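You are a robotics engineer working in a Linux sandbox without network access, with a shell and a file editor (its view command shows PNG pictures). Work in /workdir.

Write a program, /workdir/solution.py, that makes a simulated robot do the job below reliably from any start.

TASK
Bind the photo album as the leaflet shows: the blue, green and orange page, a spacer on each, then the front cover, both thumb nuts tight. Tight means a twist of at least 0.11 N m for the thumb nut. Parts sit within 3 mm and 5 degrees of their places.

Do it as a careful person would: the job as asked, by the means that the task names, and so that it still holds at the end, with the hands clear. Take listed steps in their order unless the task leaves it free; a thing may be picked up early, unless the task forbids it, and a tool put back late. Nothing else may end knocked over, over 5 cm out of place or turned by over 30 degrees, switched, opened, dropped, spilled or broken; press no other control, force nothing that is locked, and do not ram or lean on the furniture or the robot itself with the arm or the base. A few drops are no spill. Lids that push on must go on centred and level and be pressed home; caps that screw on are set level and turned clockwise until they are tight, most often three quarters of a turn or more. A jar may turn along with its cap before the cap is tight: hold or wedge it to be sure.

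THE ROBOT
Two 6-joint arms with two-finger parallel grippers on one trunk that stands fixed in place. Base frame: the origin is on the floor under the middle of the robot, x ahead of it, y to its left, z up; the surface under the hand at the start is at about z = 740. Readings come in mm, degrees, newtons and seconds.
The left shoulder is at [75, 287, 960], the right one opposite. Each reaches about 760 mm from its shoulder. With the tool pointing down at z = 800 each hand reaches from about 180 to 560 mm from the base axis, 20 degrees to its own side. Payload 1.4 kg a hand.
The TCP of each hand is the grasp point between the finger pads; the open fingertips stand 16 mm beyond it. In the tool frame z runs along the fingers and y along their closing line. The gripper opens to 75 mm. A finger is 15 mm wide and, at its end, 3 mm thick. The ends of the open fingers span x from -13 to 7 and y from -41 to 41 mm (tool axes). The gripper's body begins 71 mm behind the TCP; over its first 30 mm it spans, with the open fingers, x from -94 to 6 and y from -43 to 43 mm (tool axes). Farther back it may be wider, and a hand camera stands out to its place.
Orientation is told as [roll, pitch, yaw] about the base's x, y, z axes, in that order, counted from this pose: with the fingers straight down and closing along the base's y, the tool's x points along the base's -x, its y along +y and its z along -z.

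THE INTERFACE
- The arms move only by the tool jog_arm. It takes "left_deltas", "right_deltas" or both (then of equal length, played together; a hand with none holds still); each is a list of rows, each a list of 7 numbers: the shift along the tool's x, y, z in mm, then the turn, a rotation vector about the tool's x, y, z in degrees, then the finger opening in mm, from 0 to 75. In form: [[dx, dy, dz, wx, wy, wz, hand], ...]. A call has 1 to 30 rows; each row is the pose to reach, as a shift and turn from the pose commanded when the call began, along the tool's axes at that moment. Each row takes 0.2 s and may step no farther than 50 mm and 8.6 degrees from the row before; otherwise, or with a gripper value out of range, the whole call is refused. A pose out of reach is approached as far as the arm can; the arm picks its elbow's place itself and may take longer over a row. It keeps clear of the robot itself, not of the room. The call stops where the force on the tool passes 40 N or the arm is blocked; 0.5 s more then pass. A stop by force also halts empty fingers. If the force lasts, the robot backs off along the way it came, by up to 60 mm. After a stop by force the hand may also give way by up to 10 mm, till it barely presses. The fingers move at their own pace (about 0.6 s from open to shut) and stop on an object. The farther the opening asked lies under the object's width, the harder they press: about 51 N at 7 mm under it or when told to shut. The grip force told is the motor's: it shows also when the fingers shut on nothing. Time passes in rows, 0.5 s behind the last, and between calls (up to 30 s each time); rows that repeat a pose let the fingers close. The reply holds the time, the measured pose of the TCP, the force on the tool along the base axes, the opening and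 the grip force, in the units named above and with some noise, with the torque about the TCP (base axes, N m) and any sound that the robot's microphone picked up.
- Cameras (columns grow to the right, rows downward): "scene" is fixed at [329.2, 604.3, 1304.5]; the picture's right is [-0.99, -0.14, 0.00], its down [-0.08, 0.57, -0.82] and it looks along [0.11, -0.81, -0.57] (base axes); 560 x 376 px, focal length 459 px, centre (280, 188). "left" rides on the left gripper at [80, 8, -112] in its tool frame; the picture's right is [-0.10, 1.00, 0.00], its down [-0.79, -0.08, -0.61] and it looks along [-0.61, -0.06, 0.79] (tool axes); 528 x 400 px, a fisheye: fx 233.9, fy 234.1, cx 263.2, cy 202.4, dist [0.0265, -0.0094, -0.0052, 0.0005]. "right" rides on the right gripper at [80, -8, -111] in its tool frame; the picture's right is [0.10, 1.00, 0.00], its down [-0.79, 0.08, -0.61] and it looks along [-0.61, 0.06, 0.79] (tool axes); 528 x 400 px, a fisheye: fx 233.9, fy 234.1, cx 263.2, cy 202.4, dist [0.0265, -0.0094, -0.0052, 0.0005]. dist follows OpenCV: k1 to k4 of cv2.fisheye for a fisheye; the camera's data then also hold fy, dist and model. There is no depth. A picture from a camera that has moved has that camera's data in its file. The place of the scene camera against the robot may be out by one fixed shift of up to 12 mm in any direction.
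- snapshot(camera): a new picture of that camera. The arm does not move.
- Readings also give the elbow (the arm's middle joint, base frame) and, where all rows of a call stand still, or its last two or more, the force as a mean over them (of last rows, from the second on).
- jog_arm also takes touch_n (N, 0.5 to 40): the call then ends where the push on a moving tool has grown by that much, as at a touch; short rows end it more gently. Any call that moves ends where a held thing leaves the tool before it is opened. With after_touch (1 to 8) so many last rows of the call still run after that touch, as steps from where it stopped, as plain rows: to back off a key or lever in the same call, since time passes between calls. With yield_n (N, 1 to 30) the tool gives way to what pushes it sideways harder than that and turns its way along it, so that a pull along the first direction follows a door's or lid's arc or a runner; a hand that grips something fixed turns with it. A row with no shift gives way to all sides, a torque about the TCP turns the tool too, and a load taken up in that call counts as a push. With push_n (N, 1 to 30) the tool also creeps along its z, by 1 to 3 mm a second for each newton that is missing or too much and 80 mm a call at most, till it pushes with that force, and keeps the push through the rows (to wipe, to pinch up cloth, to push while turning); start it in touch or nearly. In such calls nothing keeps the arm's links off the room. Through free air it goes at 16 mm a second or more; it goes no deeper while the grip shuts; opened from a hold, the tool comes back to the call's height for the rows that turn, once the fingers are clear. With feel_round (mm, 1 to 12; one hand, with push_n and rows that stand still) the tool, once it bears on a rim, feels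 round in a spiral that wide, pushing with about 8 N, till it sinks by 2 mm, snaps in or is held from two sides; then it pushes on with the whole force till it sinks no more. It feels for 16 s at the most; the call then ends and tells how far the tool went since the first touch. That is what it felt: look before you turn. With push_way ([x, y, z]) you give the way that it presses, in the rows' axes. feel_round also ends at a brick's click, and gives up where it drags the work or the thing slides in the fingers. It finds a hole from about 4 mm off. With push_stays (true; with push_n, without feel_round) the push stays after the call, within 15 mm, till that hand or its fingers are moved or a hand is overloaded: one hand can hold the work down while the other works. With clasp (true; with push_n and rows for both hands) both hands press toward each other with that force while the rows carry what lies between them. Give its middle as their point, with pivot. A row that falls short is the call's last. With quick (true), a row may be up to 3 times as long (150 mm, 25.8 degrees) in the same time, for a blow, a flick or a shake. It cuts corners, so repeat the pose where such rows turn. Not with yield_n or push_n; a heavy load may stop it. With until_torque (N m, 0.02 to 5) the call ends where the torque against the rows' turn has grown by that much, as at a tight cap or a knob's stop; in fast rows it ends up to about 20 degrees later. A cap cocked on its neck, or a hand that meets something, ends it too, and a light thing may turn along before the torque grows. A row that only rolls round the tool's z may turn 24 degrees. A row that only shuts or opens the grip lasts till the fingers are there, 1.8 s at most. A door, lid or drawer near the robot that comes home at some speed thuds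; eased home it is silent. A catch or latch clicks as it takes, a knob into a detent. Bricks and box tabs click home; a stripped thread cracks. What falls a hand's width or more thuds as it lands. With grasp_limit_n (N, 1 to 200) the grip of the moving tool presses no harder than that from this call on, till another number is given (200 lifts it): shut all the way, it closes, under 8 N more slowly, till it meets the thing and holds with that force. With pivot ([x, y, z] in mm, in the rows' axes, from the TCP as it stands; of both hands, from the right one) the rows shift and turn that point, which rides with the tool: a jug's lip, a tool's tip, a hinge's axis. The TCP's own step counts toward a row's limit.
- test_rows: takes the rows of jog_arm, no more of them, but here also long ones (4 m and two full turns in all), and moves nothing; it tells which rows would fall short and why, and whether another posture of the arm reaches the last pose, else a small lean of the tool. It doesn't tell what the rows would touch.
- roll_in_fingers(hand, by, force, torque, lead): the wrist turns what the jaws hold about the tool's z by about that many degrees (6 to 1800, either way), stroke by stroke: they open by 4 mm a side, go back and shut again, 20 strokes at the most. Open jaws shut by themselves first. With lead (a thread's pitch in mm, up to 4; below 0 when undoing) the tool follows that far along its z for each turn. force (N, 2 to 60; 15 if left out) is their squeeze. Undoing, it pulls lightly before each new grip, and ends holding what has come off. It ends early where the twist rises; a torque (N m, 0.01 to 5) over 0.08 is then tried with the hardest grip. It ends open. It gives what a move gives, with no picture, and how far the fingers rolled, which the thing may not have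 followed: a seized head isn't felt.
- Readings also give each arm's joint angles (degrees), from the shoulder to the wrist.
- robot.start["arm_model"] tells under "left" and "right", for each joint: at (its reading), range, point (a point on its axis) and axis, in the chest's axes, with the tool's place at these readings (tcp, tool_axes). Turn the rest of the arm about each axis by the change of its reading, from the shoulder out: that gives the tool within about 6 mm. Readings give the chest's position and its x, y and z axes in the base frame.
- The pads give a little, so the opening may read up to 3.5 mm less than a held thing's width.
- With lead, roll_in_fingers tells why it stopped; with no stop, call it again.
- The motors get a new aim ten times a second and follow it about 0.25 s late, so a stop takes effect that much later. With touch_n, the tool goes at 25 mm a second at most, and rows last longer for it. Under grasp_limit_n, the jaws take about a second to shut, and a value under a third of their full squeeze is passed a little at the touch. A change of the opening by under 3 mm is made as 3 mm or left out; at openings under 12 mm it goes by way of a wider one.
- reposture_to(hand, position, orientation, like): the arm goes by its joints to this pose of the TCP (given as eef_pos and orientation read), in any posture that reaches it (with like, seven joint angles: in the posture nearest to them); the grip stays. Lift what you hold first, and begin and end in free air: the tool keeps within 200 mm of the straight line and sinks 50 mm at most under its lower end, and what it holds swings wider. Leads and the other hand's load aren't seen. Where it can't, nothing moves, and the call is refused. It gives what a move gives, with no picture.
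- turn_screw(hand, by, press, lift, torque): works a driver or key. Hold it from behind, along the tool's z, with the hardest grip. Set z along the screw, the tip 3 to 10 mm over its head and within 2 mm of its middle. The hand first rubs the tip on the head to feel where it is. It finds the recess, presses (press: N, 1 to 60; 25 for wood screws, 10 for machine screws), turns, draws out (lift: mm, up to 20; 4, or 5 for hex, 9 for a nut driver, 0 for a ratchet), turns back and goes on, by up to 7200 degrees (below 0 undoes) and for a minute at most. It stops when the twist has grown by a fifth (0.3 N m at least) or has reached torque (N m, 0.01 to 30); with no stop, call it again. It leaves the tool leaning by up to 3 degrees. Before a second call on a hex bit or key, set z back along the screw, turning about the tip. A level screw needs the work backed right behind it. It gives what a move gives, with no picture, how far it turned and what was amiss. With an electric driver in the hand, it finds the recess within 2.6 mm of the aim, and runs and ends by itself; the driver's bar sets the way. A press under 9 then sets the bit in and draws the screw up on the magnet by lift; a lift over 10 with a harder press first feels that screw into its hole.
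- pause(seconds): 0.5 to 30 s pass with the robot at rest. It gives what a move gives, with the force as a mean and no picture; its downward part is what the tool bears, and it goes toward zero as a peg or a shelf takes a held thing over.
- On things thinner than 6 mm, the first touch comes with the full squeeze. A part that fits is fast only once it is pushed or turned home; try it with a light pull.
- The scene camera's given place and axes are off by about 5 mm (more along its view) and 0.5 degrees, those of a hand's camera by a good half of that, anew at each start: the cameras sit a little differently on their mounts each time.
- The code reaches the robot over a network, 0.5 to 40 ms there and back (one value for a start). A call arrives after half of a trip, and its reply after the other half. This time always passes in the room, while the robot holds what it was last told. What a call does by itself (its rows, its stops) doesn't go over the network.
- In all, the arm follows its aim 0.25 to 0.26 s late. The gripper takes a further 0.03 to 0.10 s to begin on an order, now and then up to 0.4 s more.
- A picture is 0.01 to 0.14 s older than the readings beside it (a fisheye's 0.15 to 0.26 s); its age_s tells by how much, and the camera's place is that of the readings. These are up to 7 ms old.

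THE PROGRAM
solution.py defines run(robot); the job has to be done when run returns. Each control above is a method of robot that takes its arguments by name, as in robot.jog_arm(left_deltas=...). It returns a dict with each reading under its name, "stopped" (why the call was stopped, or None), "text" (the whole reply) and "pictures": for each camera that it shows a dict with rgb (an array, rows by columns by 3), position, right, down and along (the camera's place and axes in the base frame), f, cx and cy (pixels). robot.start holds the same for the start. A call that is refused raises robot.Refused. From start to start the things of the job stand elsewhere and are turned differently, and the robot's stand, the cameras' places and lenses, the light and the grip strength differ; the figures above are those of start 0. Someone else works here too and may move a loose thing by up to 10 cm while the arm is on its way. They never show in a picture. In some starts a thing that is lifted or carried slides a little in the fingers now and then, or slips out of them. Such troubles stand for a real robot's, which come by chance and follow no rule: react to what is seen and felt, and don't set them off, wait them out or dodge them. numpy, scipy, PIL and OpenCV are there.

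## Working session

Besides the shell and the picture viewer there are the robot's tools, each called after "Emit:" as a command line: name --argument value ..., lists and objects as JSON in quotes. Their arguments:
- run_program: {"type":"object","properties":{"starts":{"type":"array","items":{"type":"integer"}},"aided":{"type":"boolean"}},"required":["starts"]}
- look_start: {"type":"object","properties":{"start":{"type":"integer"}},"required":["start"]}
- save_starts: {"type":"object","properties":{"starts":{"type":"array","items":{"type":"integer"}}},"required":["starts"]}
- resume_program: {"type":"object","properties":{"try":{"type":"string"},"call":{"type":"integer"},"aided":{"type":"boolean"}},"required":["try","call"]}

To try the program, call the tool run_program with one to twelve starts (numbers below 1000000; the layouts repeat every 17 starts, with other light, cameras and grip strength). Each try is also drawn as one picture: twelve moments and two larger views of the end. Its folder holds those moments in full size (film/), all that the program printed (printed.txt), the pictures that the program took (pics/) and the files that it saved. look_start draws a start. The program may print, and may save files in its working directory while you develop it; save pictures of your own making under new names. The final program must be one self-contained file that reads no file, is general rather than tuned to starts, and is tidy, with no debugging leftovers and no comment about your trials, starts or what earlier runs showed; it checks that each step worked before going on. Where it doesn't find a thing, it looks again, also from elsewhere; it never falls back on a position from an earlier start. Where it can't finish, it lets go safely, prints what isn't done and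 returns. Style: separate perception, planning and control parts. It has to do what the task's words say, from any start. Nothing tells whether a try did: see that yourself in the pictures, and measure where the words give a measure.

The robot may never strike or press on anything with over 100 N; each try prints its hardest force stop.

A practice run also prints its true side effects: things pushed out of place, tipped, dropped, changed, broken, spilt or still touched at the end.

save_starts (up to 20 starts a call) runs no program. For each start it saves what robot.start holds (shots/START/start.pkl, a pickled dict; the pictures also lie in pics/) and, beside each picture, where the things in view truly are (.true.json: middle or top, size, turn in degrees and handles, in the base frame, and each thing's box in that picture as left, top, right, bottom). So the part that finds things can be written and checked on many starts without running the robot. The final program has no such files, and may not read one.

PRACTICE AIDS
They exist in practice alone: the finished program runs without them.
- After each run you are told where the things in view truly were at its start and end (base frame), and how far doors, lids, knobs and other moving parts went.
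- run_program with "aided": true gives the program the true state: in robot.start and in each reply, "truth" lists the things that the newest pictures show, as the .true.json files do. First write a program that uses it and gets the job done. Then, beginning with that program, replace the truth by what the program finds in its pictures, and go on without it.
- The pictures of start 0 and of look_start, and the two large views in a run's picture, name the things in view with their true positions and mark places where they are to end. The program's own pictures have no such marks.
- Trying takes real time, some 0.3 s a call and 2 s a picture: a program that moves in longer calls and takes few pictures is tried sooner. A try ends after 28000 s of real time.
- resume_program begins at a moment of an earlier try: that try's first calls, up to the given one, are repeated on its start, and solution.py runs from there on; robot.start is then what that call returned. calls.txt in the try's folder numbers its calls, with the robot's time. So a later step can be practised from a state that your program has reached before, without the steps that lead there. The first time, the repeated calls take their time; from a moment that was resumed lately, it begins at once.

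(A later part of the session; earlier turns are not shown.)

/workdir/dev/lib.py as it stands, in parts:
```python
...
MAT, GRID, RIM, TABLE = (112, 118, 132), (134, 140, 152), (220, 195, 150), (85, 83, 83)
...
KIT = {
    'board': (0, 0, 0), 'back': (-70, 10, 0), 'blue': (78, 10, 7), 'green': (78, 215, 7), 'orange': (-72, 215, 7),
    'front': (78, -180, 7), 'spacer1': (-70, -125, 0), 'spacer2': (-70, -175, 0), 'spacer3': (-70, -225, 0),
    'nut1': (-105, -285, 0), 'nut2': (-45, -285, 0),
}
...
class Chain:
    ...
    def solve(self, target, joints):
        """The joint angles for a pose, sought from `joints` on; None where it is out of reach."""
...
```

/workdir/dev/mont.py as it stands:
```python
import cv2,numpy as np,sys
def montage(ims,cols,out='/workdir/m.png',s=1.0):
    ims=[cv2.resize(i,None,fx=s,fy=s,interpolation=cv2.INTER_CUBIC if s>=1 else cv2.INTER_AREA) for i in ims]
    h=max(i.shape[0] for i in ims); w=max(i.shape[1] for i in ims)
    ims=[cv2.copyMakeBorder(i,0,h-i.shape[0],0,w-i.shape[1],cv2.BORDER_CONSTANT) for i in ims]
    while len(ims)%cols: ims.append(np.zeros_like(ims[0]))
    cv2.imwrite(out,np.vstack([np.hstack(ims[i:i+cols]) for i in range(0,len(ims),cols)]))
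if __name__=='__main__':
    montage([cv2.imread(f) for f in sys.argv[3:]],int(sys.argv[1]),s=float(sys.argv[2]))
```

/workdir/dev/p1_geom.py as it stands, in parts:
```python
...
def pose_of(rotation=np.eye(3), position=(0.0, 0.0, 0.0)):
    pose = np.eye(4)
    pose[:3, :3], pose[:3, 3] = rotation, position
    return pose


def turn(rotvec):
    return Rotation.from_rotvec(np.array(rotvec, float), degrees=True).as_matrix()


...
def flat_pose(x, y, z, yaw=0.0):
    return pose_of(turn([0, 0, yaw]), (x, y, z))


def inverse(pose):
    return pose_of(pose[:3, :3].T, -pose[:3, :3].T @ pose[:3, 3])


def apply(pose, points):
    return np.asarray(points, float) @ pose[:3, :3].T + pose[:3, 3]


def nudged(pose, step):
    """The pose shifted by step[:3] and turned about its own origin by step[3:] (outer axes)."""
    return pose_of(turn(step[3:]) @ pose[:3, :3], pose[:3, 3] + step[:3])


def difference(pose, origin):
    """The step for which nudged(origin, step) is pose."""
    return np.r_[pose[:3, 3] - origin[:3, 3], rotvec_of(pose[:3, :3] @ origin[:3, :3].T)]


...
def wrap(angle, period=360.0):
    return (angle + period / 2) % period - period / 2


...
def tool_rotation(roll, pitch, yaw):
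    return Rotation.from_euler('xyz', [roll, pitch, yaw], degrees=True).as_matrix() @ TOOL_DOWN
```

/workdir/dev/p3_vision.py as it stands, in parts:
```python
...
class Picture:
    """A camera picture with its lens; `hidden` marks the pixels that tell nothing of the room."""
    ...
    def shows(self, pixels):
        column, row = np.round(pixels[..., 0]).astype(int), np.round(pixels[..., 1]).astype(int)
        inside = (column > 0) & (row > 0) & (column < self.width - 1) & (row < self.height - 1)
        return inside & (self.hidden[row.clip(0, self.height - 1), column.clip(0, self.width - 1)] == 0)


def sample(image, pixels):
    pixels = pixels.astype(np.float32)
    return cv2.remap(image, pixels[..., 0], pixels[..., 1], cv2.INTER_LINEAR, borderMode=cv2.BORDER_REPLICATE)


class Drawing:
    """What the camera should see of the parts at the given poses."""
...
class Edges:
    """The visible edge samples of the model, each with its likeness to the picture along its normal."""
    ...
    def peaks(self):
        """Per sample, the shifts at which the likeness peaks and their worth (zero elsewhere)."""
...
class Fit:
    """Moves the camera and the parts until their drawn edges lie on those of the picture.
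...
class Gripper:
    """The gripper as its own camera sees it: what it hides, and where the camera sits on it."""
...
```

```bash
cd /workdir; cat dev/p3_vision.py; cat dev/p4_kin.py; cat dev/load.py
```

```text
# ======================================================================
# Perception: pictures, drawing the model, and fitting it to edges
# ======================================================================

class Picture:
    """A camera picture with its lens; `hidden` marks the pixels that tell nothing of the room."""

    def __init__(self, data):
        self.rgb = np.asarray(data['rgb'], np.float32)
        self.focal = np.array([data['f'], data.get('fy', data['f'])])
        self.centre = np.array([data['cx'], data['cy']])
        self.fisheye = data.get('model') == 'fisheye'
        self.dist = np.array(data.get('dist', np.zeros(4)))
        axes = np.c_[data['right'], data['down'], data['along']]
        self.told_pose = pose_of(Rotation.from_matrix(axes).as_matrix(), data['position'])
        self.height, self.width = self.rgb.shape[:2]
        self.hidden = np.zeros((self.height, self.width), np.uint8)
        if self.fisheye:
            rows, columns = np.mgrid[:self.height, :self.width]
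            self.hidden[np.hypot(columns - self.centre[0], rows - self.centre[1]) > 1.09 * self.focal[0]] = 1

    def project(self, points):
        """Pixels of points given in the camera's frame."""
        radius = np.hypot(points[..., 0], points[..., 1]) + 1e-9
        angle = np.arctan2(radius, points[..., 2])
        if self.fisheye:
            square = np.minimum(angle, 1.4) ** 2
            spread = angle * (1 + square * np.polyval(self.dist[::-1], square))
        else:
            spread = np.tan(np.minimum(angle, 1.4))
        return points[..., :2] * (spread / radius)[..., None] * self.focal + self.centre

    def shows(self, pixels):
        column, row = np.round(pixels[..., 0]).astype(int), np.round(pixels[..., 1]).astype(int)
        inside = (column > 0) & (row > 0) & (column < self.width - 1) & (row < self.height - 1)
        return inside & (self.hidden[row.clip(0, self.height - 1), column.clip(0, self.width - 1)] == 0)


def sample(image, pixels):
    pixels = pixels.astype(np.float32)
    return cv2.remap(image, pixels[..., 0], pixels[..., 1], cv2.INTER_LINEAR, borderMode=cv2.BORDER_REPLICATE)


class Drawing:
    """What the camera should see of the parts at the given poses."""
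    SCALE = 3

    def __init__(self, picture, camera, poses):
        self.first_face, colours, faces = {}, [TABLE], []
        for name, pose in poses.items():
            shape = SHAPES[kind_of(name)]
            self.first_face[name] = len(colours)
            pixels = picture.project(apply(inverse(camera) @ pose, np.vstack(shape.faces)))
            pixels = np.round(((pixels + 0.5) * self.SCALE - 0.5) * 16).astype(np.int32)
            outlines = np.split(pixels, np.cumsum([len(f) for f in shape.faces])[:-1])
            faces += [(pose[2, 3] + face[0, 2], len(colours) + k, outline)
                      for k, (face, outline) in enumerate(zip(shape.faces, outlines))]
            colours += shape.colours
        self.ids = np.zeros((picture.height * self.SCALE, picture.width * self.SCALE), np.uint16)
        for _, number, outline in sorted(faces, key=lambda face: face[:2]):
            cv2.fillPoly(self.ids, [outline], number, shift=4)
        self.rgb = cv2.resize(np.array(colours, np.uint8).take(self.ids, 0), (picture.width, picture.height),
                              interpolation=cv2.INTER_AREA).astype(np.float32)

    def id_at(self, pixels):
        column, row = np.round((pixels + 0.5) * self.SCALE - 0.5).astype(int).T
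        return self.ids[row.clip(0, self.ids.shape[0] - 1), column.clip(0, self.ids.shape[1] - 1)]


class Edges:
    """The visible edge samples of the model, each with its likeness to the picture along its normal."""
    FAINTEST = 2.0

    def __init__(self, picture, camera, poses, tracked, reach, blur):
        drawing = Drawing(picture, camera, poses)
        step = 0.5 if blur < 0.5 else blur * 0.6
        half = 7 if blur < 0.5 else 5
        found = [self.visible(picture, camera, poses[name], name, drawing, half * step, blur) for name in tracked]
        self.names = list(tracked)
        self.owner = np.concatenate([np.full(len(f[0]), k) for k, f in enumerate(found)]).astype(int)
        self.index, self.points, self.pixels, self.normals = (np.concatenate(c) for c in zip(*found))
        count = int(np.ceil(reach / step))
        self.shifts = np.arange(-count, count + 1) * step
        self.likeness = self.belief = np.zeros((len(self.owner), len(self.shifts)))
        self.contrast = np.zeros(len(self.owner))
        if len(self.owner):
            drawn = cv2.GaussianBlur(drawing.rgb, (0, 0), np.hypot(blur, 1.0))
            seen = cv2.GaussianBlur(picture.rgb, (0, 0), blur) if blur >= 0.5 else picture.rgb
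            self.compare(picture, drawn, seen, step, half, count)

    @staticmethod
    def visible(picture, camera, pose, name, drawing, margin, blur):
        shape = SHAPES[kind_of(name)]
        to_camera = inverse(camera) @ pose
        pixels = picture.project(apply(to_camera, shape.points))
        tangents = picture.project(apply(to_camera, shape.points + 0.1 * shape.tangents)) - pixels
        normals = tangents[:, ::-1] * (1, -1) / np.linalg.norm(tangents, axis=1, keepdims=True)
        face = shape.face_of + drawing.first_face[name]
        keep = (drawing.id_at(pixels + 0.5 * normals) == face) | (drawing.id_at(pixels - 0.5 * normals) == face)
        keep &= picture.shows(pixels + margin * normals) & picture.shows(pixels - margin * normals)
        if blur > 1.2:
            keep &= ~shape.fine
        return np.flatnonzero(keep), shape.points[keep], pixels[keep], normals[keep]

    def profiles(self, image, offsets):
        line = self.pixels[:, None] + offsets[None, :, None] * self.normals[:, None]
        sideways = (self.normals[:, ::-1] * (1, -1))[:, None]
        return sum(sample(image, line + k * sideways) for k in (-0.8, 0, 0.8)) / 3

    def compare(self, picture, drawn, seen, step, half, count):
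        """Likeness goes by the profile's form alone; belief by its colours, with much room for shadows."""
        window = np.cos(np.arange(-half, half + 1) / (half + 1) * np.pi / 2).astype(np.float32)
        window /= window.sum()
        expected = self.profiles(drawn, np.arange(-half, half + 1) * step).transpose(0, 2, 1)
        level = expected @ window
        root = np.sqrt(window)
        left, size, form = np.linalg.svd((expected - level[..., None]) * root, full_matrices=False)
        self.contrast = size[:, 0] / np.sqrt(3)
        strip = self.profiles(seen, np.arange(-half - count, half + count + 1) * step)
        strip = np.lib.stride_tricks.sliding_window_view(strip, 2 * half + 1, axis=1)
        mean = strip @ window
        variance = np.maximum((strip ** 2) @ window - mean ** 2, 0).mean(2)
        amount = np.einsum('nscw,nw->nsc', strip, form[:, 0] * root)
        floor = 2.0 + (0.15 * self.contrast[:, None]) ** 2
        self.likeness = np.sqrt((amount ** 2).mean(2) / (variance + floor))
        self.likeness *= picture.shows(self.pixels[:, None] + self.shifts[None, :, None] * self.normals[:, None])
        self.likeness[self.contrast < self.FAINTEST] = 0
        wanted = (left[:, :, 0] * size[:, :1] / (level + 15))[:, None]
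        odd = amount / (mean + 15) - wanted
        strength = np.abs(wanted).max(2)
        self.belief = np.exp(-0.5 * (odd.mean(2) / np.minimum(0.3, 0.015 + 2.0 * strength)) ** 2
                             - 0.5 * (odd.std(2) / (0.025 + 0.6 * wanted.std(2))) ** 2)

    def peaks(self):
        """Per sample, the shifts at which the likeness peaks and their worth (zero elsewhere)."""
        before, here, after = self.likeness[:, :-2], self.likeness[:, 1:-1], self.likeness[:, 2:]
        is_peak = (here > before) & (here >= after) & (here > 0.55) & (before != 0) & (after != 0)
        is_peak &= self.belief[:, 1:-1] > 0.08
        bend = np.where(is_peak, before - 2 * here + after, -1)
        shift = self.shifts[1:-1] + 0.5 * (before - after) / bend * (self.shifts[1] - self.shifts[0])
        return np.where(is_peak, shift, 0), np.where(is_peak, here, 0) ** 4 * self.belief[:, 1:-1]


class Fit:
    """Moves the camera and the parts until their drawn edges lie on those of the picture.

    `spread` gives, for 'camera' and for each part that may move, the six standard deviations
    (mm, degrees) of its starting pose."""
    COARSE = ((26, 3.0), (12, 1.8), (6, 1.0), (3, 0), (2.5, 0))
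    MEDIUM = ((10, 1.5), (5, 0.8), (2.5, 0), (2.5, 0))
    FINE = ((4, 0.6), (2.5, 0))
    EDGE_NOISE = 1.0

    def __init__(self, picture, camera, poses, spread, levels, tracked=None):
        self.picture, self.spread = picture, spread
        self.poses = dict(poses, camera=camera)
        self.start = dict(self.poses)
        tracked = list(poses) if tracked is None else tracked
        for reach, blur in levels:
            parts = {name: self.poses[name] for name in poses}
            self.edges = Edges(picture, self.poses['camera'], parts, tracked, reach, blur)
            self.settle(reach, max(0.6, 0.7 * blur))
        self.camera = self.poses.pop('camera')

    def offsets(self, world):
        pixels = self.picture.project(apply(inverse(self.poses['camera']), world))
        return ((pixels - self.edges.pixels) * self.edges.normals).sum(1)

    def settle(self, reach, tolerance):
        edges, free = self.edges, list(self.spread)
        shift, worth = edges.peaks()
        rows = np.arange(len(shift))
        prior = np.concatenate([np.maximum(self.spread[name], 1e-4) for name in free]) ** -2.0
        for width in np.r_[np.geomspace(max(reach * 0.6, tolerance), tolerance, 6), tolerance]:
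            world = np.zeros_like(edges.points)
            for k, name in enumerate(edges.names):
                world[edges.owner == k] = apply(self.poses[name], edges.points[edges.owner == k])
            now = self.offsets(world)
            gradient = np.stack([(self.offsets(world + 0.01 * axis) - now) / 0.01 for axis in np.eye(3)], 1)
            jacobian = np.zeros((len(now), 6 * len(free)))
            for k, name in enumerate(free):
                lever = np.radians(np.cross(world - self.poses[name][:3, 3], gradient))
                if name == 'camera':
                    jacobian[:, 6 * k:6 * k + 6] = -np.c_[gradient, lever]
                elif name in edges.names:
                    own = edges.owner == edges.names.index(name)
                    jacobian[own, 6 * k:6 * k + 6] = np.c_[gradient, lever][own]
            weights = worth / (1 + ((shift - now[:, None]) / width) ** 2) ** 2
            best = weights.argmax(1)
            self.miss = np.where(worth[rows, best] > 0, shift[rows, best] - now, 99.0)
            self.weight = weights[rows, best] / max(self.EDGE_NOISE, width) ** 2
            away = np.concatenate([difference(self.poses[name], self.start[name]) for name in free])
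            self.information = jacobian.T @ (jacobian * self.weight[:, None]) + np.diag(prior)
            step = np.linalg.solve(self.information, jacobian.T @ (self.weight * self.miss) - prior * away)
            for k, name in enumerate(free):
                self.poses[name] = nudged(self.poses[name], step[6 * k:6 * k + 6])

    def support(self, name=None):
        """How many edge samples (of one part, or of all) lie on an edge of the picture, and their share."""
        own = self.edges.contrast >= 8.0
        if name is not None:
            own = own & (self.edges.owner == self.edges.names.index(name))
        count = int((np.abs(self.miss[own]) < 1.0).sum())
        return count, count / max(1, own.sum())


class Gripper:
    """The gripper as its own camera sees it: what it hides, and where the camera sits on it."""
    # Outline of one finger (tool frame, y counted from the pad): the pad's far edge, then the back.
    PAD_EDGE = np.array([(4.6, 0.15, 15.4), (-3.9, 0.15, 15.5), (-9.9, 0.3, 10.1), (-18.9, 0.6, 1.0),
                         (-34.0, 1.2, -19.0), (-44.3, 1.6, -32.0)])
    BACK_EDGE = np.array([(6.8, 2.6, 15.5), (6.9, 4.5, 5.0), (7.0, 7.5, -12.0), (7.05, 15.4, -31.0),
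                          (7.1, 22.4, -48.0)])
    ROOT = np.array([(7.1, 26, -58), (7.1, 26, -66), (-60, 26, -75), (-90, 0, -75)])

    def __init__(self, mount):
        self.told_mount = self.mount = mount

    def mask(self, picture, opening, margin=3):
        to_camera = inverse(self.mount)
        hidden = np.zeros_like(picture.hidden)
        finger = np.vstack([self.PAD_EDGE[::-1], self.BACK_EDGE, self.ROOT]) + (0, opening / 2, 0)
        body = np.array([(7, y, -59) for y in np.linspace(-64, 64, 9)] + [(7, 64, -200), (7, -64, -200)])
        for outline in (finger, finger * (1, -1, 1), body):
            cv2.fillPoly(hidden, [np.round(picture.project(apply(to_camera, outline))).astype(np.int32)], 1)
        picture.hidden |= cv2.dilate(hidden, cv2.getStructuringElement(cv2.MORPH_ELLIPSE, (2 * margin + 1,) * 2))

    def outline(self, opening):
        points, tangents = [], []
        for line, sense in ((self.PAD_EDGE, 1), (self.BACK_EDGE, -1)):
            for side in (1, -1):
                corners = (line + (0, opening / 2, 0)) * (1, side, 1)
                for a, b in zip(corners, corners[1:]):
                    count = int(np.linalg.norm(b - a) / 2.5)
                    points.append(a + np.outer((np.arange(count) + 0.5) / count, b - a))
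                    tangents.append(np.tile((b - a) * sense * side, (count, 1)))
        return np.vstack(points), np.vstack(tangents)

    def calibrate(self, views):
        """Fits the camera's mount to the dark fingers in (picture, opening) views; gives the share that fits."""
        prior = np.array([3, 3, 3, 0.25, 0.25, 0.25]) ** -2.0
        for reach in (12, 8, 5, 3, 2, 2):
            found = [self.rim(picture, opening, reach) for picture, opening in views]
            for _ in range(3):
                def misses(mount):
                    return np.concatenate([((picture.project(apply(inverse(mount), points)) - pixels) * normals).sum(1)
                                           for picture, points, pixels, normals, _ in found])
                miss = misses(self.mount)
                jacobian = np.stack([(misses(nudged(self.mount, 0.01 * e)) - miss) / 0.01 for e in np.eye(6)], 1)
                weight = np.concatenate([f[4] for f in found]) / (1 + (3 * miss / reach) ** 2) ** 2 * 2
                step = np.linalg.solve(jacobian.T @ (jacobian * weight[:, None]) + np.diag(prior),
                                       -jacobian.T @ (weight * miss) - prior * difference(self.mount, self.told_mount))
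                self.mount = nudged(self.mount, step)
        return np.mean((np.abs(miss) < 0.7) & (weight > 0))

    def rim(self, picture, opening, reach):
        points, tangents = self.outline(opening)
        to_camera = inverse(self.mount)
        pixels = picture.project(apply(to_camera, points))
        along = picture.project(apply(to_camera, points + 0.01 * tangents)) - pixels
        normals = along[:, ::-1] * (-1, 1) / np.linalg.norm(along, axis=1, keepdims=True)
        offsets = np.arange(-reach - 1, reach + 1.01, 0.25)
        profile = sample(cv2.GaussianBlur(picture.rgb.max(2), (0, 0), 0.7),
                         pixels[:, None] + offsets[None, :, None] * normals[:, None])
        rise = (profile[:, 8:] - profile[:, :-8]) * (profile[:, :-8] < 110)
        best = rise.argmax(1)
        height = rise[np.arange(len(best)), best]
        weight = ((height > 20) & (best > 0) & (best < rise.shape[1] - 1)) * np.minimum(1, height / 60) ** 2
        return picture, points, pixels + offsets[4:-4][best][:, None] * normals, normals, weight


# ======================================================================
# Planning: the arm's kinematics
# ======================================================================

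class Chain:
    """The six moving joints of an arm."""

    def __init__(self, model, chest):
        self.used = [k for k, axis in enumerate(model['axis']) if np.any(axis)]
        self.zero = np.array(model['at'])[self.used]
        self.low, self.high = np.array(model['range'])[self.used].T
        self.points = apply(chest, np.array(model['point'])[self.used])
        axes = np.array(model['axis'])[self.used] @ chest[:3, :3].T
        self.axes = axes / np.linalg.norm(axes, axis=1, keepdims=True)
        self.tool = chest @ pose_of(Rotation.from_matrix(np.array(model['tool_axes']).T).as_matrix(), model['tcp'])

    def unfold(self, joints):
        """The tool's pose and its Jacobian (mm and degrees per degree)."""
        turns = Rotation.from_rotvec(self.axes * (joints - self.zero)[:, None], degrees=True).as_matrix()
        carried, points, axes = np.eye(4), [], []
        for point, axis, rotation in zip(self.points, self.axes, turns):
            points.append(apply(carried, point))
            axes.append(carried[:3, :3] @ axis)
            carried = carried @ pose_of(rotation, point - rotation @ point)
        tool = carried @ self.tool
        return tool, np.vstack([np.radians(np.cross(axes, tool[:3, 3] - points)).T, np.transpose(axes)])

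    def forward(self, joints):
        return self.unfold(joints)[0]

    def solve(self, target, joints):
        """The joint angles for a pose, sought from `joints` on; None where it is out of reach."""
        weight = np.array([1, 1, 1, 3, 3, 3.0])
        for _ in range(40):
            tool, jacobian = self.unfold(joints)
            error = difference(target, tool) * weight
            if np.abs(error).max() < 0.005:
                return joints
            jacobian = jacobian * weight[:, None]
            step = np.linalg.solve(jacobian.T @ jacobian + 1e-3 * np.eye(6), jacobian.T @ error)
            joints = joints + step * min(1.0, 20 / np.abs(step).max())
        return None


import glob,sys,types
sys.path.insert(0,'/workdir/dev')
src=''.join(open(f).read() for f in sorted(glob.glob('/workdir/dev/p[0-9]_*.py')))
open('/workdir/dev/lib.py','w').write(src)
from lib import *
from mont import montage
import pickle,time
np.set_printoptions(precision=2,suppress=True,linewidth=170)
def overlay(fit,s=2):
    im=cv2.resize(fit.picture.rgb[...,::-1].astype(np.uint8),None,fx=s,fy=s,interpolation=cv2.INTER_CUBIC)
    h=cv2.resize(fit.picture.hidden,None,fx=s,fy=s,interpolation=cv2.INTER_NEAREST)
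    cs,_=cv2.findContours(h,cv2.RETR_LIST,cv2.CHAIN_APPROX_NONE); cv2.drawContours(im,cs,-1,(255,255,0),1)
    for u,m in zip(fit.edges.pixels,fit.miss):
        c=(0,255,0) if abs(m)<0.5 else (0,255,255) if abs(m)<1 else (0,0,255)
        cv2.circle(im,tuple(np.round(((u+.5)*s-.5)*16).astype(int)),16,c,-1,cv2.LINE_AA,4)
    return im
def crude_mask(pic,op=75):
    d=(75-op)*0.78
    cv2.fillPoly(pic.hidden,[np.array([(90+d,275),(192+d,160),(214+d,160),(214+d,270),(312-d,275),(312-d,160),(336-d,160),(430-d,275),(440,400),(90,400)]).astype(np.int32)],1)
def ortho(pic,cam,pose,x0,x1,y0,y1,z,res):
    X,Y=np.meshgrid(np.arange(x1,x0,-res),np.arange(y1,y0,-res),indexing='ij')
    u=pic.project(apply(inverse(cam)@pose,np.stack([X,Y,X*0+z],-1))).astype(np.float32)
    return cv2.remap(pic.rgb[...,::-1].astype(np.uint8),u[...,0],u[...,1],cv2.INTER_CUBIC)
def ticks(im,x0,x1,y0,y1,res,every=10):
    im=im.copy()
    for x in np.arange(np.ceil(x0/every)*every,x1,every):
        for y in np.arange(np.ceil(y0/every)*every,y1,every):
            cv2.drawMarker(im,(round((y1-y)/res),round((x1-x)/res)),(255,0,255) if x==0 or y==0 else (255,255,0),cv2.MARKER_CROSS,4)
    return im
```

View /workdir/start0/pics/000_scene.png

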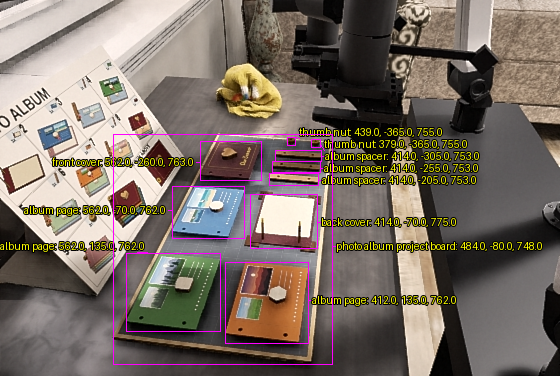

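```bash
cd /workdir; cat dev/explore3.py; cat dev/t9.py; ls runs/004_start2 runs/004_start2/pics | head -80; cat dev/mont.py
```

```text
import pickle
LOG=[]
def run(robot):
    h='left'; S=robot.start
    st={'r':robot.start}
    O=[np.array(t['centre']) for t in robot.start['truth'] if t['name']=='back cover'][0]*(1,1,0)
    LOG.append(('start',None,O,{k:v for k,v in robot.start.items() if k!='pictures'}))
    ch=Chain(S['arm_model'][h],pose_of(np.array(S['chest axes']).T,S['chest position']))
    cmd={a:pose_of(tool_rotation(*robot.start[a+'_orientation']),robot.start[a+'_eef_pos']) for a in('left','right')}
    def play(h,Ts,op=75):
        rows=[]
        for T in Ts:
            rel=inverse(cmd[h])@T; rows.append([float(x) for x in (*rel[:3,3],*rotvec_of(rel),op)])
        r=robot.jog_arm(**{h+'_deltas':rows}); st['r']=r; cmd[h]=Ts[-1]
        if r['stopped']: print(h,r['stopped'])
    def line(A,B,n): return [nudged(A,difference(B,A)*k/n) for k in range(1,n+1)]
    def go(h,T,op=75):
        d=difference(T,cmd[h]); n=int(max(1,np.ceil(np.linalg.norm(d[:3])/30),np.ceil(np.linalg.norm(d[3:])/7)))
        play(h,line(cmd[h],T,n)+[T],op)
    def see(tag):
        LOG.append((tag,cmd[h],dict(robot.snapshot(camera=h)['pictures'][h]),{k:v for k,v in st['r'].items() if k not in('pictures','truth')}))
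    P=lambda p,o:pose_of(tool_rotation(*o),np.array(p)+O)
    go('right',P([0,-330,950],[0,0,0]))
    T0=P([-30,-10,835],[0,-5,0])
    go(h,shifted(T0,z=60))
    for op in(75,40): go(h,T0,op); see('fing')
    rng=np.random.default_rng(0)
    q0=ch.solve(T0,ch.zero); up=np.sign(ch.solve(shifted(T0,z=5),q0)-q0); up[[0,4,5]]=1
    amp=np.array([0.8,1.6,1.6,1.6,1.2,1.0])*up
    for mode in 'ABCDEF':
        for k in range(8):
            T=nudged(T0,rng.normal(size=6)*[1.5,1.5,1,.4,.4,.4]); q=ch.solve(T,q0)
            if mode=='A': U=shifted(T,z=15); path=[U,U]+line(U,T,5)
            if mode in'BCF':
                U=ch.forward(q+amp+ch.solve(shifted(T,z=8),q)-q); path=[U,U,U]+line(U,T,{'B':5,'C':14,'F':2}[mode])
            if mode=='D': path=[ch.forward(q+amp*a*(-1)**i) for i,a in enumerate(np.linspace(.9,.1,14))]+[T]
            if mode=='E': path=[ch.forward(q+amp*a*(-1)**i) for i,a in enumerate(np.linspace(.6,.1,10)) for _ in(0,1)]+[T]
            play(h,path+[T]); see(mode+'0')
            play(h,[shifted(T,z=-2)]*2); see(mode+'1')
            play(h,[shifted(T,z=-5)]*2); see(mode+'2')
    pickle.dump(LOG,open('log.pkl','wb'))
from load import *
L=pickle.load(open(sys.argv[1]+'/log.pkl','rb')); c='left'
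def rd(r,c): return pose_of(tool_rotation(*r[c+'_orientation']),r[c+'_eef_pos'])
S=L[0][3]; O=L[0][2]; L=L[1:]
chest=pose_of(np.array(S['chest axes']).T,S['chest position']); ch=Chain(S['arm_model'][c],chest)
B=flat_pose(O[0]+70,O[1]-10,749); poses={n:B@flat_pose(*v) for n,v in KIT.items()}
g=Gripper(inverse(rd(L[0][3],c))@Picture(L[0][2]).told_pose); print(g.calibrate([(Picture(l[2]),l[3][c+'_opening']) for l in L[:2]]))
out=[]; err=None
for tag,T,p,r in L:
    pic=Picture(p); g.mask(pic,r[c+'_opening'])
    f=Fit(pic,pic.told_pose if err is None else pic.told_pose@err,poses,{'camera':np.r_[15,15,15,4,4,4.]},((40,4),)+Fit.COARSE if err is None else Fit.MEDIUM)
    err=inverse(pic.told_pose)@f.camera
    q0=np.array(r[c+'_joint angles'])[ch.used]; true=f.camera@inverse(g.mount)
    out.append(dict(tag=tag,cmd=T,read=rd(r,c),true=true,q0=q0,qc=ch.solve(T,q0),qr=ch.solve(rd(r,c),q0),qt=ch.solve(true,q0),F=r[c+'_wrist_force']))
pickle.dump((out,ch),open('/workdir/dev/fr.pkl','wb'))
for m in 'ABCDEF':
    R=[[o for o in out if o['tag']==m+k] for k in '012']
    e=[np.array([difference(o['true'],o['cmd']) for o in r]) for r in R]; er=np.array([difference(o['read'],o['cmd']) for o in R[0]])
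    print(m,'read mean',er.mean(0),'true sd',e[0].std(0),'q sd',np.array([o['qt']-o['qc'] for o in R[0]]).std(0))
    for k in(1,2): print('    further',(e[k]-e[0]).mean(0)[:3],(e[k]-e[0]).std(0)[:3],end='')
    print()
runs/004_start2:
calls.txt
film
film.png
log.pkl
pics
printed.txt
solution.py

runs/004_start2/pics:
000_left.json
000_left.png
000_right.json
000_right.png
000_scene.json
000_scene.png
005_right.json
005_right.png
007_right.json
007_right.png
009_right.json
009_right.png
011_right.json
011_right.png
015_right.json
015_right.png
019_right.json
019_right.png
021_right.json
021_right.png
025_right.json
025_right.png
027_right.json
027_right.png
030_right.json
030_right.png
032_right.json
032_right.png
035_right.json
035_right.png
037_right.json
037_right.png
040_right.json
040_right.png
042_right.json
042_right.png
046_right.json
046_right.png
051_left.json
051_left.png
054_left.json
054_left.png
057_left.json
057_left.png
059_left.json
059_left.png
062_left.json
062_left.png
064_left.json
064_left.png
068_left.json
068_left.png
071_left.json
071_left.png
075_left.json
075_left.png
077_left.json
077_left.png
079_left.json
079_left.png
082_left.json
082_left.png
import cv2,numpy as np,sys
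def montage(ims,cols,out='/workdir/m.png',s=1.0):
    ims=[cv2.resize(i,None,fx=s,fy=s,interpolation=cv2.INTER_CUBIC if s>=1 else cv2.INTER_AREA) for i in ims]
    h=max(i.shape[0] for i in ims); w=max(i.shape[1] for i in ims)
    ims=[cv2.copyMakeBorder(i,0,h-i.shape[0],0,w-i.shape[1],cv2.BORDER_CONSTANT) for i in ims]
    while len(ims)%cols: ims.append(np.zeros_like(ims[0]))
    cv2.imwrite(out,np.vstack([np.hstack(ims[i:i+cols]) for i in range(0,len(ims),cols)]))
if __name__=='__main__':
    montage([cv2.imread(f) for f in sys.argv[3:]],int(sys.argv[1]),s=float(sys.argv[2]))
```

```bash
cd /workdir; python dev/mont.py 2 1.3 start0/pics/000_left.png start0/pics/000_right.png; python - <<'EOF'
import pickle,numpy as np
np.set_printoptions(precision=2,suppress=True,linewidth=170)
s=pickle.load(open('shots/0/start.pkl','rb'))
for k,v in s.items():
    if k=='pictures': 
        for c,d in v.items(): print(c,{a:(b if a!='rgb' else None) for a,b in d.items()})
    elif k=='text': pass
    else: print(k,v)
EOF
cat shots/0/pics/000_scene.true.json | head -c 2500
```

```text
stopped None
t 0.0
left_eef_pos [263.0, 80.0, 1016.2]
left_orientation [0.1, -0.5, 0.1]
left_wrist_force [0.8, -0.4, -1.1]
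left_ft_torque [0.0, 0.03, 0.02]
left_opening 75.1
left_grip_force 0.1
left_joint angles [41.8, 13.2, 0.0, 81.4, 85.0, 90.4, 41.9]
left_elbow [119.9, 245.8, 1217.0]
right_eef_pos [325.6, -223.7, 962.7]
right_orientation [0.5, -0.2, -0.1]
right_wrist_force [-0.8, 0.9, 1.3]
right_ft_torque [0.02, 0.01, 0.02]
right_opening 75.1
right_grip_force 0.0
right_joint angles [13.6, 10.0, 0.0, 97.6, 72.1, 89.6, 13.7]
right_elbow [123.9, -285.1, 1219.9]
chest position [-0.0, -0.0, 959.9]
chest axes [[1.0, -0.0002, 0.0], [0.0002, 1.0, 0.0], [0.0, 0.0, 1.0]]
scene {'position': array([ 329.2,  604.3, 1304.5]), 'right': array([-0.99, -0.14,  0.  ]), 'down': array([-0.08,  0.57, -0.82]), 'along': array([ 0.11, -0.81, -0.57]), 'f': 459.0, 'cx': 280.0, 'cy': 188.0, 'age_s': 0.082, 'rgb': None}
right {'position': array([ 244.9, -232.1, 1073.7]), 'right': array([-0.1 ,  1.  ,  0.01]), 'down': array([0.79, 0.07, 0.62]), 'along': array([ 0.61,  0.06, -0.79]), 'f': 233.9, 'cx': 263.2, 'cy': 202.4, 'fy': 234.1, 'dist': array([ 0.03, -0.01, -0.01,  0.  ]), 'model': 'fisheye', 'age_s': 0.194, 'rgb': None}
left {'position': array([ 180.9,   87.6, 1127.1]), 'right': array([0.1, 1. , 0. ]), 'down': array([ 0.78, -0.08,  0.62]), 'along': array([ 0.62, -0.06, -0.79]), 'f': 233.9, 'cx': 263.2, 'cy': 202.4, 'fy': 234.1, 'dist': array([ 0.03, -0.01, -0.01,  0.  ]), 'model': 'fisheye', 'age_s': 0.213, 'rgb': None}
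arm_model {'left': {'at': [41.83, 13.25, 0.0, 81.41, 85.03, 90.37, 41.9], 'range': [[-148.0, 173.0], [-88.0, 118.0], [0.0, 0.0], [2.0, 175.0], [-88.0, 88.0], [2.0, 178.0], [-118.0, 118.0]], 'point': [[60.0, 300.0, -40.9], [74.9, 286.6, 0.0], [74.9, 286.6, 0.0], [120.0, 246.3, 257.0], [305.6, 80.2, 296.9], [335.3, 53.6, 223.1], [306.2, 80.0, 187.6]], 'axis': [[0.0, 0.0, -1.0], [0.6669, 0.7452, 0.0], [0.0, 0.0, 0.0], [0.6669, 0.7452, 0.0], [0.6669, 0.7452, 0.0], [0.7452, -0.6669, 0.0054], [-0.0084, -0.0012, 1.0]], 'slides': [False, False, False, False, False, False, False], 'tcp': [263.3, 80.1, 56.2], 'tool_axes': [[-1.0, -0.0013, -0.0084], [-0.0013, 1.0, 0.0012], [0.0084, 0.0012, -1.0]]}, 'right': {'at': [13.63, 9.98, 0.0, 97.61, 72.07, 89.61, 13.69], 'range': [[-148.0, 173.0], [-88.0, 118.0], [0.0, 0.0], [2.0, 175.0], [-88.0, 88.0], [2.0, 178.0], [-118.0, 118.0]], 'point': [[60.0, -300.0, -40.9], [79.4, -295.3, 0.0], [79.4, -295.3, 0.0], [123.9, -284.5, 260.0], [368.5, -225.2, 243.2], [407.3, -215.8, 169.4], [369.1, -224.8, 133.9]], 'axis': [[0.0, 0.0, 1.0], [-0.2356, 0.9719, 0.0], [0.0, 0.0, 0.0], [-0.2356, 0.9719, 0.0], [-0.2356, 0.9719, 0.0], [-0.9718, -0.2356, -0.006], [0.0043, 0.008, -1.0]], 'slides': [False, False, False, False, False, False, False], 'tcp': [325.6, -223.7, 2.7], 'tool_axes': [[-1.0, 0.0011, -0.0042], [0.001, 1.0, 0.008], [0.0043, 0.008, -1.0]]}}
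{"time_s": 0.0, "things": [{"name": "album page", "centre": [562.0, -70.0, 762.0], "size": [146.0, 106.0, 12.0], "yaw": -90.0, "tilt": 0, "foot_top_z": [756.0, 768.0], "box": [172, 186, 244, 238]}, {"name": "album spacer", "centre": [414.0, -205.0, 753.0], "size": [18.0, 106.0, 9.0], "yaw": -90.0, "tilt": 0, "foot_top_z": [749.0, 758.0], "box": [269, 173, 318, 185]}, {"name": "album page", "centre": [562.0, 135.0, 762.0], "size": [146.0, 106.0, 12.0], "yaw": -90.0, "tilt": 0, "foot_top_z": [756.0, 768.0], "box": [126, 253, 220, 331]}, {"name": "album spacer", "centre": [414.0, -255.0, 753.0], "size": [18.0, 106.0, 9.0], "yaw": -90.0, "tilt": 0, "foot_top_z": [749.0, 758.0], "box": [272, 161, 320, 172]}, {"name": "album page", "centre": [412.0, 135.0, 762.0], "size": [146.0, 106.0, 12.0], "yaw": -90.0, "tilt": 0, "foot_top_z": [756.0, 768.0], "box": [225, 262, 308, 343]}, {"name": "album spacer", "centre": [414.0, -305.0, 753.0], "size": [18.0, 106.0, 9.0], "yaw": -90.0, "tilt": 0, "foot_top_z": [749.0, 758.0], "box": [275, 150, 321, 161]}, {"name": "front cover", "centre": [562.0, -260.0, 763.0], "size": [150.0, 110.0, 15.0], "yaw": -90.0, "tilt": 0, "foot_top_z": [756.0, 771.0], "box": [200, 141, 261, 180]}, {"name": "thumb nut", "centre": [379.0, -365.0, 755.0], "size": [20.0, 20.0, 12.0], "yaw": -90.0, "tilt": 0, "foot_top_z": [749.0, 761.0], "box": [311, 139, 320, 147]}, {"name": "thumb nut", "centre": [439.0, -365.0, 755.0], "size": [20.0, 20.0, 12.0], "yaw": -90.0, "tilt": 0, "foot_top_z": [749.0, 761.0], "box": [287, 137, 295, 145]}, {"name": "back cover", "centre": [414.0, -70.0, 775.0], "size": [150.0, 110.0, 52.0], "yaw": -90.0, "tilt": 0, "foot_top_z": [749.0, 801.0], "box": [250, 194, 317, 248]}, {"name": "photo album project board", "centre": [484.0, -80.0,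 748.0], "size": [620.0, 290.0, 16.0], "yaw": -90.0, "tilt": 0, "foot_top_z": [740.0, 756.0], "box": [113, 134, 332, 364]}]}
```

View /workdir/m.png

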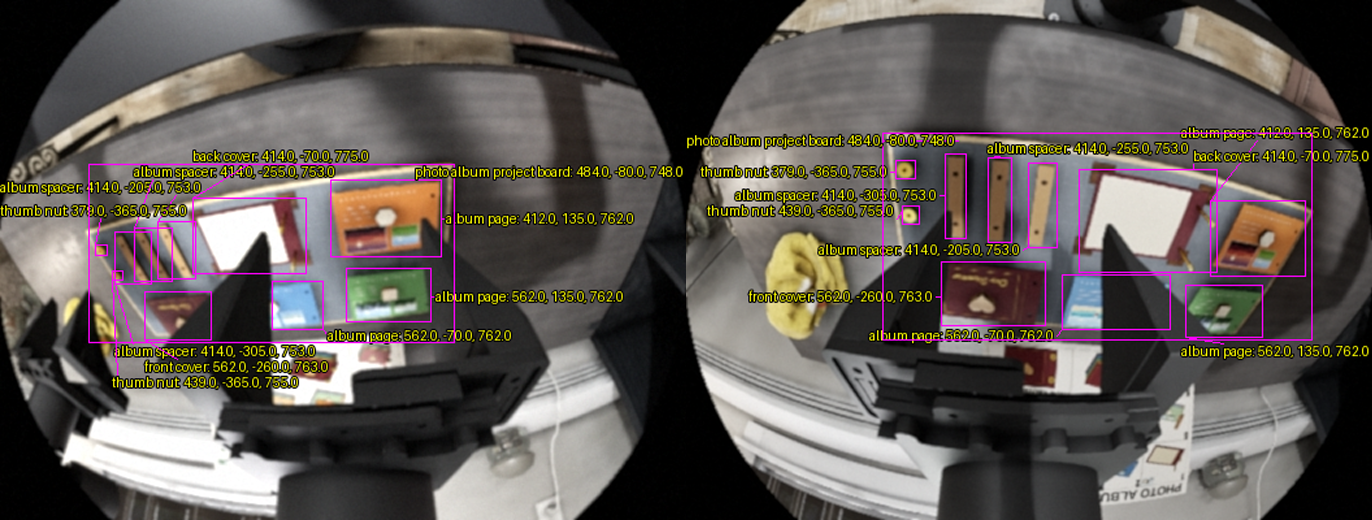

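```bash
cd /workdir/dev; python - <<'PYEOF'
s=open('p1_geom.py').read()
s=s.replace("    return Rotation.from_rotvec(np.array(rotvec, float), degrees=True).as_matrix()\n","    return cv2.Rodrigues(np.radians(np.array(rotvec, float)))[0]\n")
open('p1_geom.py','w').write(s)
s=open('p3_vision.py').read()
a=s.index('class Fit:'); b=s.index('class Gripper:')
new='''class Fit:
    """Moves the camera and the parts until their drawn edges lie on those of the picture.

    `spread` gives, for 'camera' and for each part that may move, the six standard deviations
    (mm, degrees) of its starting pose. A `held` part rides along with the camera."""
    FINE = ((4, 0.6), (2.5, 0))
    MEDIUM = ((10, 1.5), (5, 0.8), (2.5, 0), (2.5, 0))
    COARSE = ((26, 3.0), (12, 1.8), (6, 1.0), (3, 0), (2.5, 0))
    WIDE = ((40, 4.0),) + COARSE
    EDGE_NOISE = 1.0

    def __init__(self, picture, camera, poses, spread, levels, tracked=None, held=None):
        self.picture, self.spread, self.held = picture, spread, held
        self.poses = dict(poses, camera=camera)
        self.start = dict(self.poses)
        tracked = list(poses) if tracked is None else tracked
        for reach, blur in levels:
            parts = {name: self.poses[name] for name in poses}
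            self.edges = Edges(picture, self.poses['camera'], parts, tracked, reach, blur)
            self.settle(reach, max(0.6, 0.7 * blur))
        self.camera = self.poses.pop('camera')

    def offsets(self, world):
        pixels = self.picture.project(apply(inverse(self.poses['camera']), world))
        return ((pixels - self.edges.pixels) * self.edges.normals).sum(1)

    def linearise(self):
        """How far each edge sample has moved along its normal, and how that changes with each free pose."""
        world = np.zeros_like(self.edges.points)
        for name in self.edges.names:
            world[self.edges.of(name)] = apply(self.poses[name], self.edges.points[self.edges.of(name)])
        now = self.offsets(world)
        gradient = np.stack([(self.offsets(world + 0.01 * axis) - now) / 0.01 for axis in np.eye(3)], 1)
        blocks = []
        for name in self.spread:
            sense = -1.0 * ~self.edges.of(self.held) if name == 'camera' else self.edges.of(name)
            lever = np.radians(np.cross(world - self.poses[name][:3, 3], gradient))
            blocks.append(np.c_[gradient, lever] * sense[:, None])
        return now, np.hstack(blocks)

    def settle(self, reach, tolerance):
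        shift, worth = self.edges.peaks()
        rows = np.arange(len(shift))
        prior = np.concatenate([np.maximum(spread, 1e-4) for spread in self.spread.values()]) ** -2.0
        for width in np.r_[np.geomspace(max(reach * 0.6, tolerance), tolerance, 6), tolerance]:
            now, jacobian = self.linearise()
            weights = worth / (1 + ((shift - now[:, None]) / width) ** 2) ** 2
            best = weights.argmax(1)
            self.worth = worth[rows, best]
            self.miss = np.where(self.worth > 0, shift[rows, best] - now, 99.0)
            weight = weights[rows, best] / max(self.EDGE_NOISE, width) ** 2
            away = np.concatenate([difference(self.poses[name], self.start[name]) for name in self.spread])
            self.information = jacobian.T @ (jacobian * weight[:, None]) + np.diag(prior)
            steps = np.linalg.solve(self.information, jacobian.T @ (weight * self.miss) - prior * away)
            before = self.poses['camera']
            for name, step in zip(self.spread, steps.reshape(-1, 6)):
                self.poses[name] = nudged(self.poses[name], step)
            if self.held:
                ride = self.poses['camera'] @ inverse(before)
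                self.poses[self.held], self.start[self.held] = ride @ self.poses[self.held], ride @ self.start[self.held]

    def support(self, *names):
        """How many clear edge samples of these parts are in view, and how well (0 to 1) the picture bears them out."""
        own = self.edges.of(*names) & (self.edges.contrast >= 8.0)
        agreement = np.sqrt(self.worth[own]) * np.exp(-0.5 * (self.miss[own] / 0.9) ** 2)
        return int(own.sum()), agreement.sum() / max(1, own.sum())

    def doubt(self, name):
        """The standard deviations that remain of a free pose."""
        return np.sqrt(np.diag(np.linalg.inv(self.information))).reshape(-1, 6)[list(self.spread).index(name)]


class Plan:
    """A view straight down on a level plane, for seeking parts whose place is not known."""

    def __init__(self, middle, half_size, step):
        self.step, self.z = step, middle[2]
        self.height, self.width = 2 * np.ceil(np.divide(half_size, step)).astype(int) + 1
        self.corner = np.asarray(middle[:2]) + step * np.array([self.height // 2, self.width // 2])

    def project(self, points):
        return (self.corner - points[..., :2])[..., ::-1] / self.step

    def place(self, row, column):
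        x, y = self.corner[0] - row * self.step, self.corner[1] - column * self.step
        return np.stack([x, y, np.full(np.shape(x), self.z)], -1)

    def pixels_in(self, picture, camera):
        return picture.project(apply(inverse(camera), self.place(*np.mgrid[:self.height, :self.width])))

    def features(self, rgb):
        """Two hues and the fine detail of the brightness, none of which a shadow changes much."""
        red, green, blue = np.moveaxis(cv2.GaussianBlur(rgb, (0, 0), 0.8), 2, 0)
        total = red + green + blue + 30
        detail = np.log(total) - cv2.GaussianBlur(np.log(total), (0, 0), 4)
        return np.dstack([(red - blue) / total, (1.3 * green - 0.65 * (red + blue)) / total, 0.15 * detail])

    def candidates(self, picture, camera, template_poses, yaws, radius, ground, count):
        """The best (x, y, yaw) for a group of parts that is given about the origin."""
        pixels = self.pixels_in(picture, camera)
        known = picture.shows(pixels).astype(np.float32)
        seen = self.features(sample(picture.rgb, pixels)) * known[..., None]
        patch = Plan((0, 0, self.z), radius, self.step)
        scores = []
        for yaw in yaws:
            drawing = Drawing(patch, np.eye(4), {name: flat_pose(0, 0, 0, yaw) @ pose
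                                                 for name, pose in template_poses.items()}, ground)
            mask = cv2.dilate((drawing.ids[1::3, 1::3] > 0).astype(np.float32), np.ones((7, 7)))
            scores.append(correlation(seen, known, self.features(drawing.rgb), mask))
        scores, best = np.array(scores), []
        for _ in range(count):
            k, row, column = np.unravel_index(scores.argmax(), scores.shape)
            best.append((*self.place(row, column)[:2], yaws[k]))
            alike = np.abs(wrap(np.asarray(yaws) - yaws[k])) < 25
            scores[alike, max(0, row - 5):row + 6, max(0, column - 5):column + 6] = -1
        return best


def correlation(image, known, template, mask):
    """The normalised correlation of a masked template with the known pixels of an image, at each pixel."""
    def sums(values, kernel):
        return cv2.filter2D(values, -1, kernel, borderType=cv2.BORDER_CONSTANT)

    area = np.maximum(sums(known, mask), 1)
    product = image_spread = template_spread = 0
    for seen, wanted in zip(cv2.split(image), cv2.split(template)):
        seen_sum, wanted_sum = sums(seen, mask), sums(known, wanted * mask)
        product = product + sums(seen, wanted * mask) - seen_sum * wanted_sum / area
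        image_spread = image_spread + sums(seen ** 2, mask) - seen_sum ** 2 / area
        template_spread = template_spread + sums(known, wanted ** 2 * mask) - wanted_sum ** 2 / area
    floor = 1e-4 * mask.sum()
    return product / np.sqrt((np.abs(image_spread) + floor) * (np.abs(template_spread) + floor)) \\
        * np.sqrt(area / mask.sum())


'''
s=s[:a]+new+s[b:]
s=s.replace('''    def __init__(self, picture, camera, poses):
        self.first_face, colours, faces = {}, [TABLE], []''','''    def __init__(self, picture, camera, poses, ground=TABLE):
        self.first_face, colours, faces = {}, [ground], []''')
s=s.replace('''    def profiles(self, image, offsets):''','''    def of(self, *names):
        return np.isin(self.owner, [k for k, name in enumerate(self.names) if name in names])

    def profiles(self, image, offsets):''')
open('p3_vision.py','w').write(s)
PYEOF
cat > t10.py <<'PYEOF'
from load import *
import json
poses0={n:flat_pose(*v) for n,v in KIT.items()}
ims=[]
for st in range(17):
    S=pickle.load(open(f'/workdir/shots/{st}/start.pkl','rb'))
    th=[t for c in('scene','left','right') for t in json.load(open(f'/workdir/shots/{st}/pics/000_{c}.true.json'))['things']]
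    bc=[t for t in th if 'board' in t['name']][0]['centre']
    line=f'{st} {bc}'
    for c in('left','right'):
        pic=Picture(S['pictures'][c]); rd=pose_of(tool_rotation(*S[c+'_orientation']),S[c+'_eef_pos'])
        g=Gripper(inverse(rd)@pic.told_pose); g.mask(pic,75,8)
        t=time.time()
        plan=Plan((430,0,753),(330,620),5)
        cands=plan.candidates(pic,pic.told_pose,poses0,np.arange(-12,13,4.),(200,340),TABLE,3)
        t1=time.time()-t
        best=None
        for x,y,yaw in cands:
            B=flat_pose(x,y,749,yaw)
            f=Fit(pic,pic.told_pose,{n:B@p for n,p in poses0.items()},{'camera':np.r_[15,15,15,4,4,4.]},Fit.WIDE)
            n,q=f.support(*poses0)
            if best is None or q>best[0]: best=(q,n,B,f,(x,y,yaw))
            if q>0.55: break
        q,n,B,f,cd=best
        Bt=pic.told_pose@inverse(f.camera)@B
        line+=f' | {c} {np.array(cd)} q {q:.2f} n {n} -> {Bt[:3,3]} {t1:.1f}s'
    print(line)
PYEOF
python t10.py
```

```text
0 [484.0, -80.0, 748.0] | left [485. -85.   4.] q 0.68 n 1473 -> [481.43 -81.49 751.65] 0.3s | right [485. -70.   0.] q 0.67 n 1636 -> [481.15 -76.88 750.98] 0.2s
1 [434.0, 20.0, 748.0] | left [430.  10.   0.] q 0.65 n 1774 -> [431.49  15.16 750.43] 0.3s | right [445.  40.   0.] q 0.63 n 1837 -> [436.65  35.7  762.28] 0.3s
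2 [384.0, -30.0, 748.0] | left [395. -30.   4.] q 0.69 n 2014 -> [395.04 -26.64 749.58] 0.2s | right [375. -30.   0.] q 0.67 n 2087 -> [374.65 -32.82 746.73] 0.2s
3 [484.0, 70.0, 748.0] | left [490.  85.   4.] q 0.69 n 1639 -> [492.71  80.75 736.35] 0.2s | right [480.  65.   0.] q 0.64 n 1579 -> [482.64  62.8  742.61] 0.2s
4 [434.0, -30.0, 748.0] | left [425. -45.  -4.] q 0.68 n 1844 -> [428.88 -42.86 749.89] 0.2s | right [455. -25.  -4.] q 0.61 n 1875 -> [455.82 -26.85 749.4 ] 0.2s
5 [484.0, -80.0, 748.0] | left [485. -80.   0.] q 0.66 n 1630 -> [479.09 -80.26 749.39] 0.2s | right [495. -30.  -4.] q 0.63 n 1256 -> [490.48 -72.14 751.84] 0.2s
6 [384.0, 70.0, 748.0] | left [385.  50.  -4.] q 0.63 n 2015 -> [379.62  57.63 757.65] 0.2s | right [375.  70.   0.] q 0.64 n 1908 -> [372.1   67.89 751.84] 0.2s
7 [484.0, 120.0, 748.0] | left [470. 115.   0.] q 0.68 n 1646 -> [474.77 113.91 740.62] 0.2s | right [470. 105.   0.] q 0.58 n 1556 -> [475.01 120.28 736.59] 0.2s
8 [434.0, 70.0, 748.0] | left [440.  40.   0.] q 0.66 n 1740 -> [434.78  43.52 759.97] 0.2s | right [425.  75.   4.] q 0.59 n 1818 -> [426.87  74.05 745.46] 0.2s
9 [484.0, 70.0, 748.0] | left [495.  50.   0.] q 0.69 n 1702 -> [485.22  50.6  759.5 ] 0.2s | right [505.  70.   0.] q 0.61 n 1488 -> [500.61  61.02 754.8 ] 0.2s
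10 [484.0, -80.0, 748.0] | left [470. -65.   0.] q 0.68 n 1690 -> [472.56 -70.57 736.16] 0.2s | right [ 430. -120.    4.] q 0.57 n 1433 -> [450.49 -82.39 728.56] 0.2s
11 [434.0, -30.0, 748.0] | left [440. -40.   0.] q 0.66 n 1799 -> [436.67 -38.44 755.33] 0.2s | right [435. -50.   0.] q 0.63 n 1757 -> [433.98 -46.72 743.26] 0.2s
12 [484.0, -30.0, 748.0] | left [465. -10.   0.] q 0.65 n 1637 -> [467.22 -12.69 737.77] 0.2s | right [460. -45.   0.] q 0.65 n 1588 -> [470.83 -38.01 736.41] 0.2s
13 [384.0, 70.0, 748.0] | left [375.  85.   0.] q 0.69 n 1950 -> [376.58  83.25 739.27] 0.2s | right [380.  70.   0.] q 0.65 n 1829 -> [377.26  68.05 751.06] 0.2s
14 [384.0, 20.0, 748.0] | left [385.  15.   0.] q 0.66 n 1977 -> [381.23  17.85 751.23] 0.2s | right [400.  30.   4.] q 0.61 n 1887 -> [391.23  24.87 750.32] 0.2s
15 [434.0, 70.0, 748.0] | left [445.  70.   4.] q 0.68 n 1827 -> [445.42  69.56 748.1 ] 0.2s | right [440.  50.   0.] q 0.63 n 1630 -> [444.05  54.7  739.51] 0.2s
16 [384.0, 20.0, 748.0] | left [365.  10.   0.] q 0.63 n 1996 -> [366.29  13.08 746.77] 0.2s | right [375.  10.  -4.] q 0.62 n 2054 -> [374.79   8.89 747.5 ] 0.2s
```

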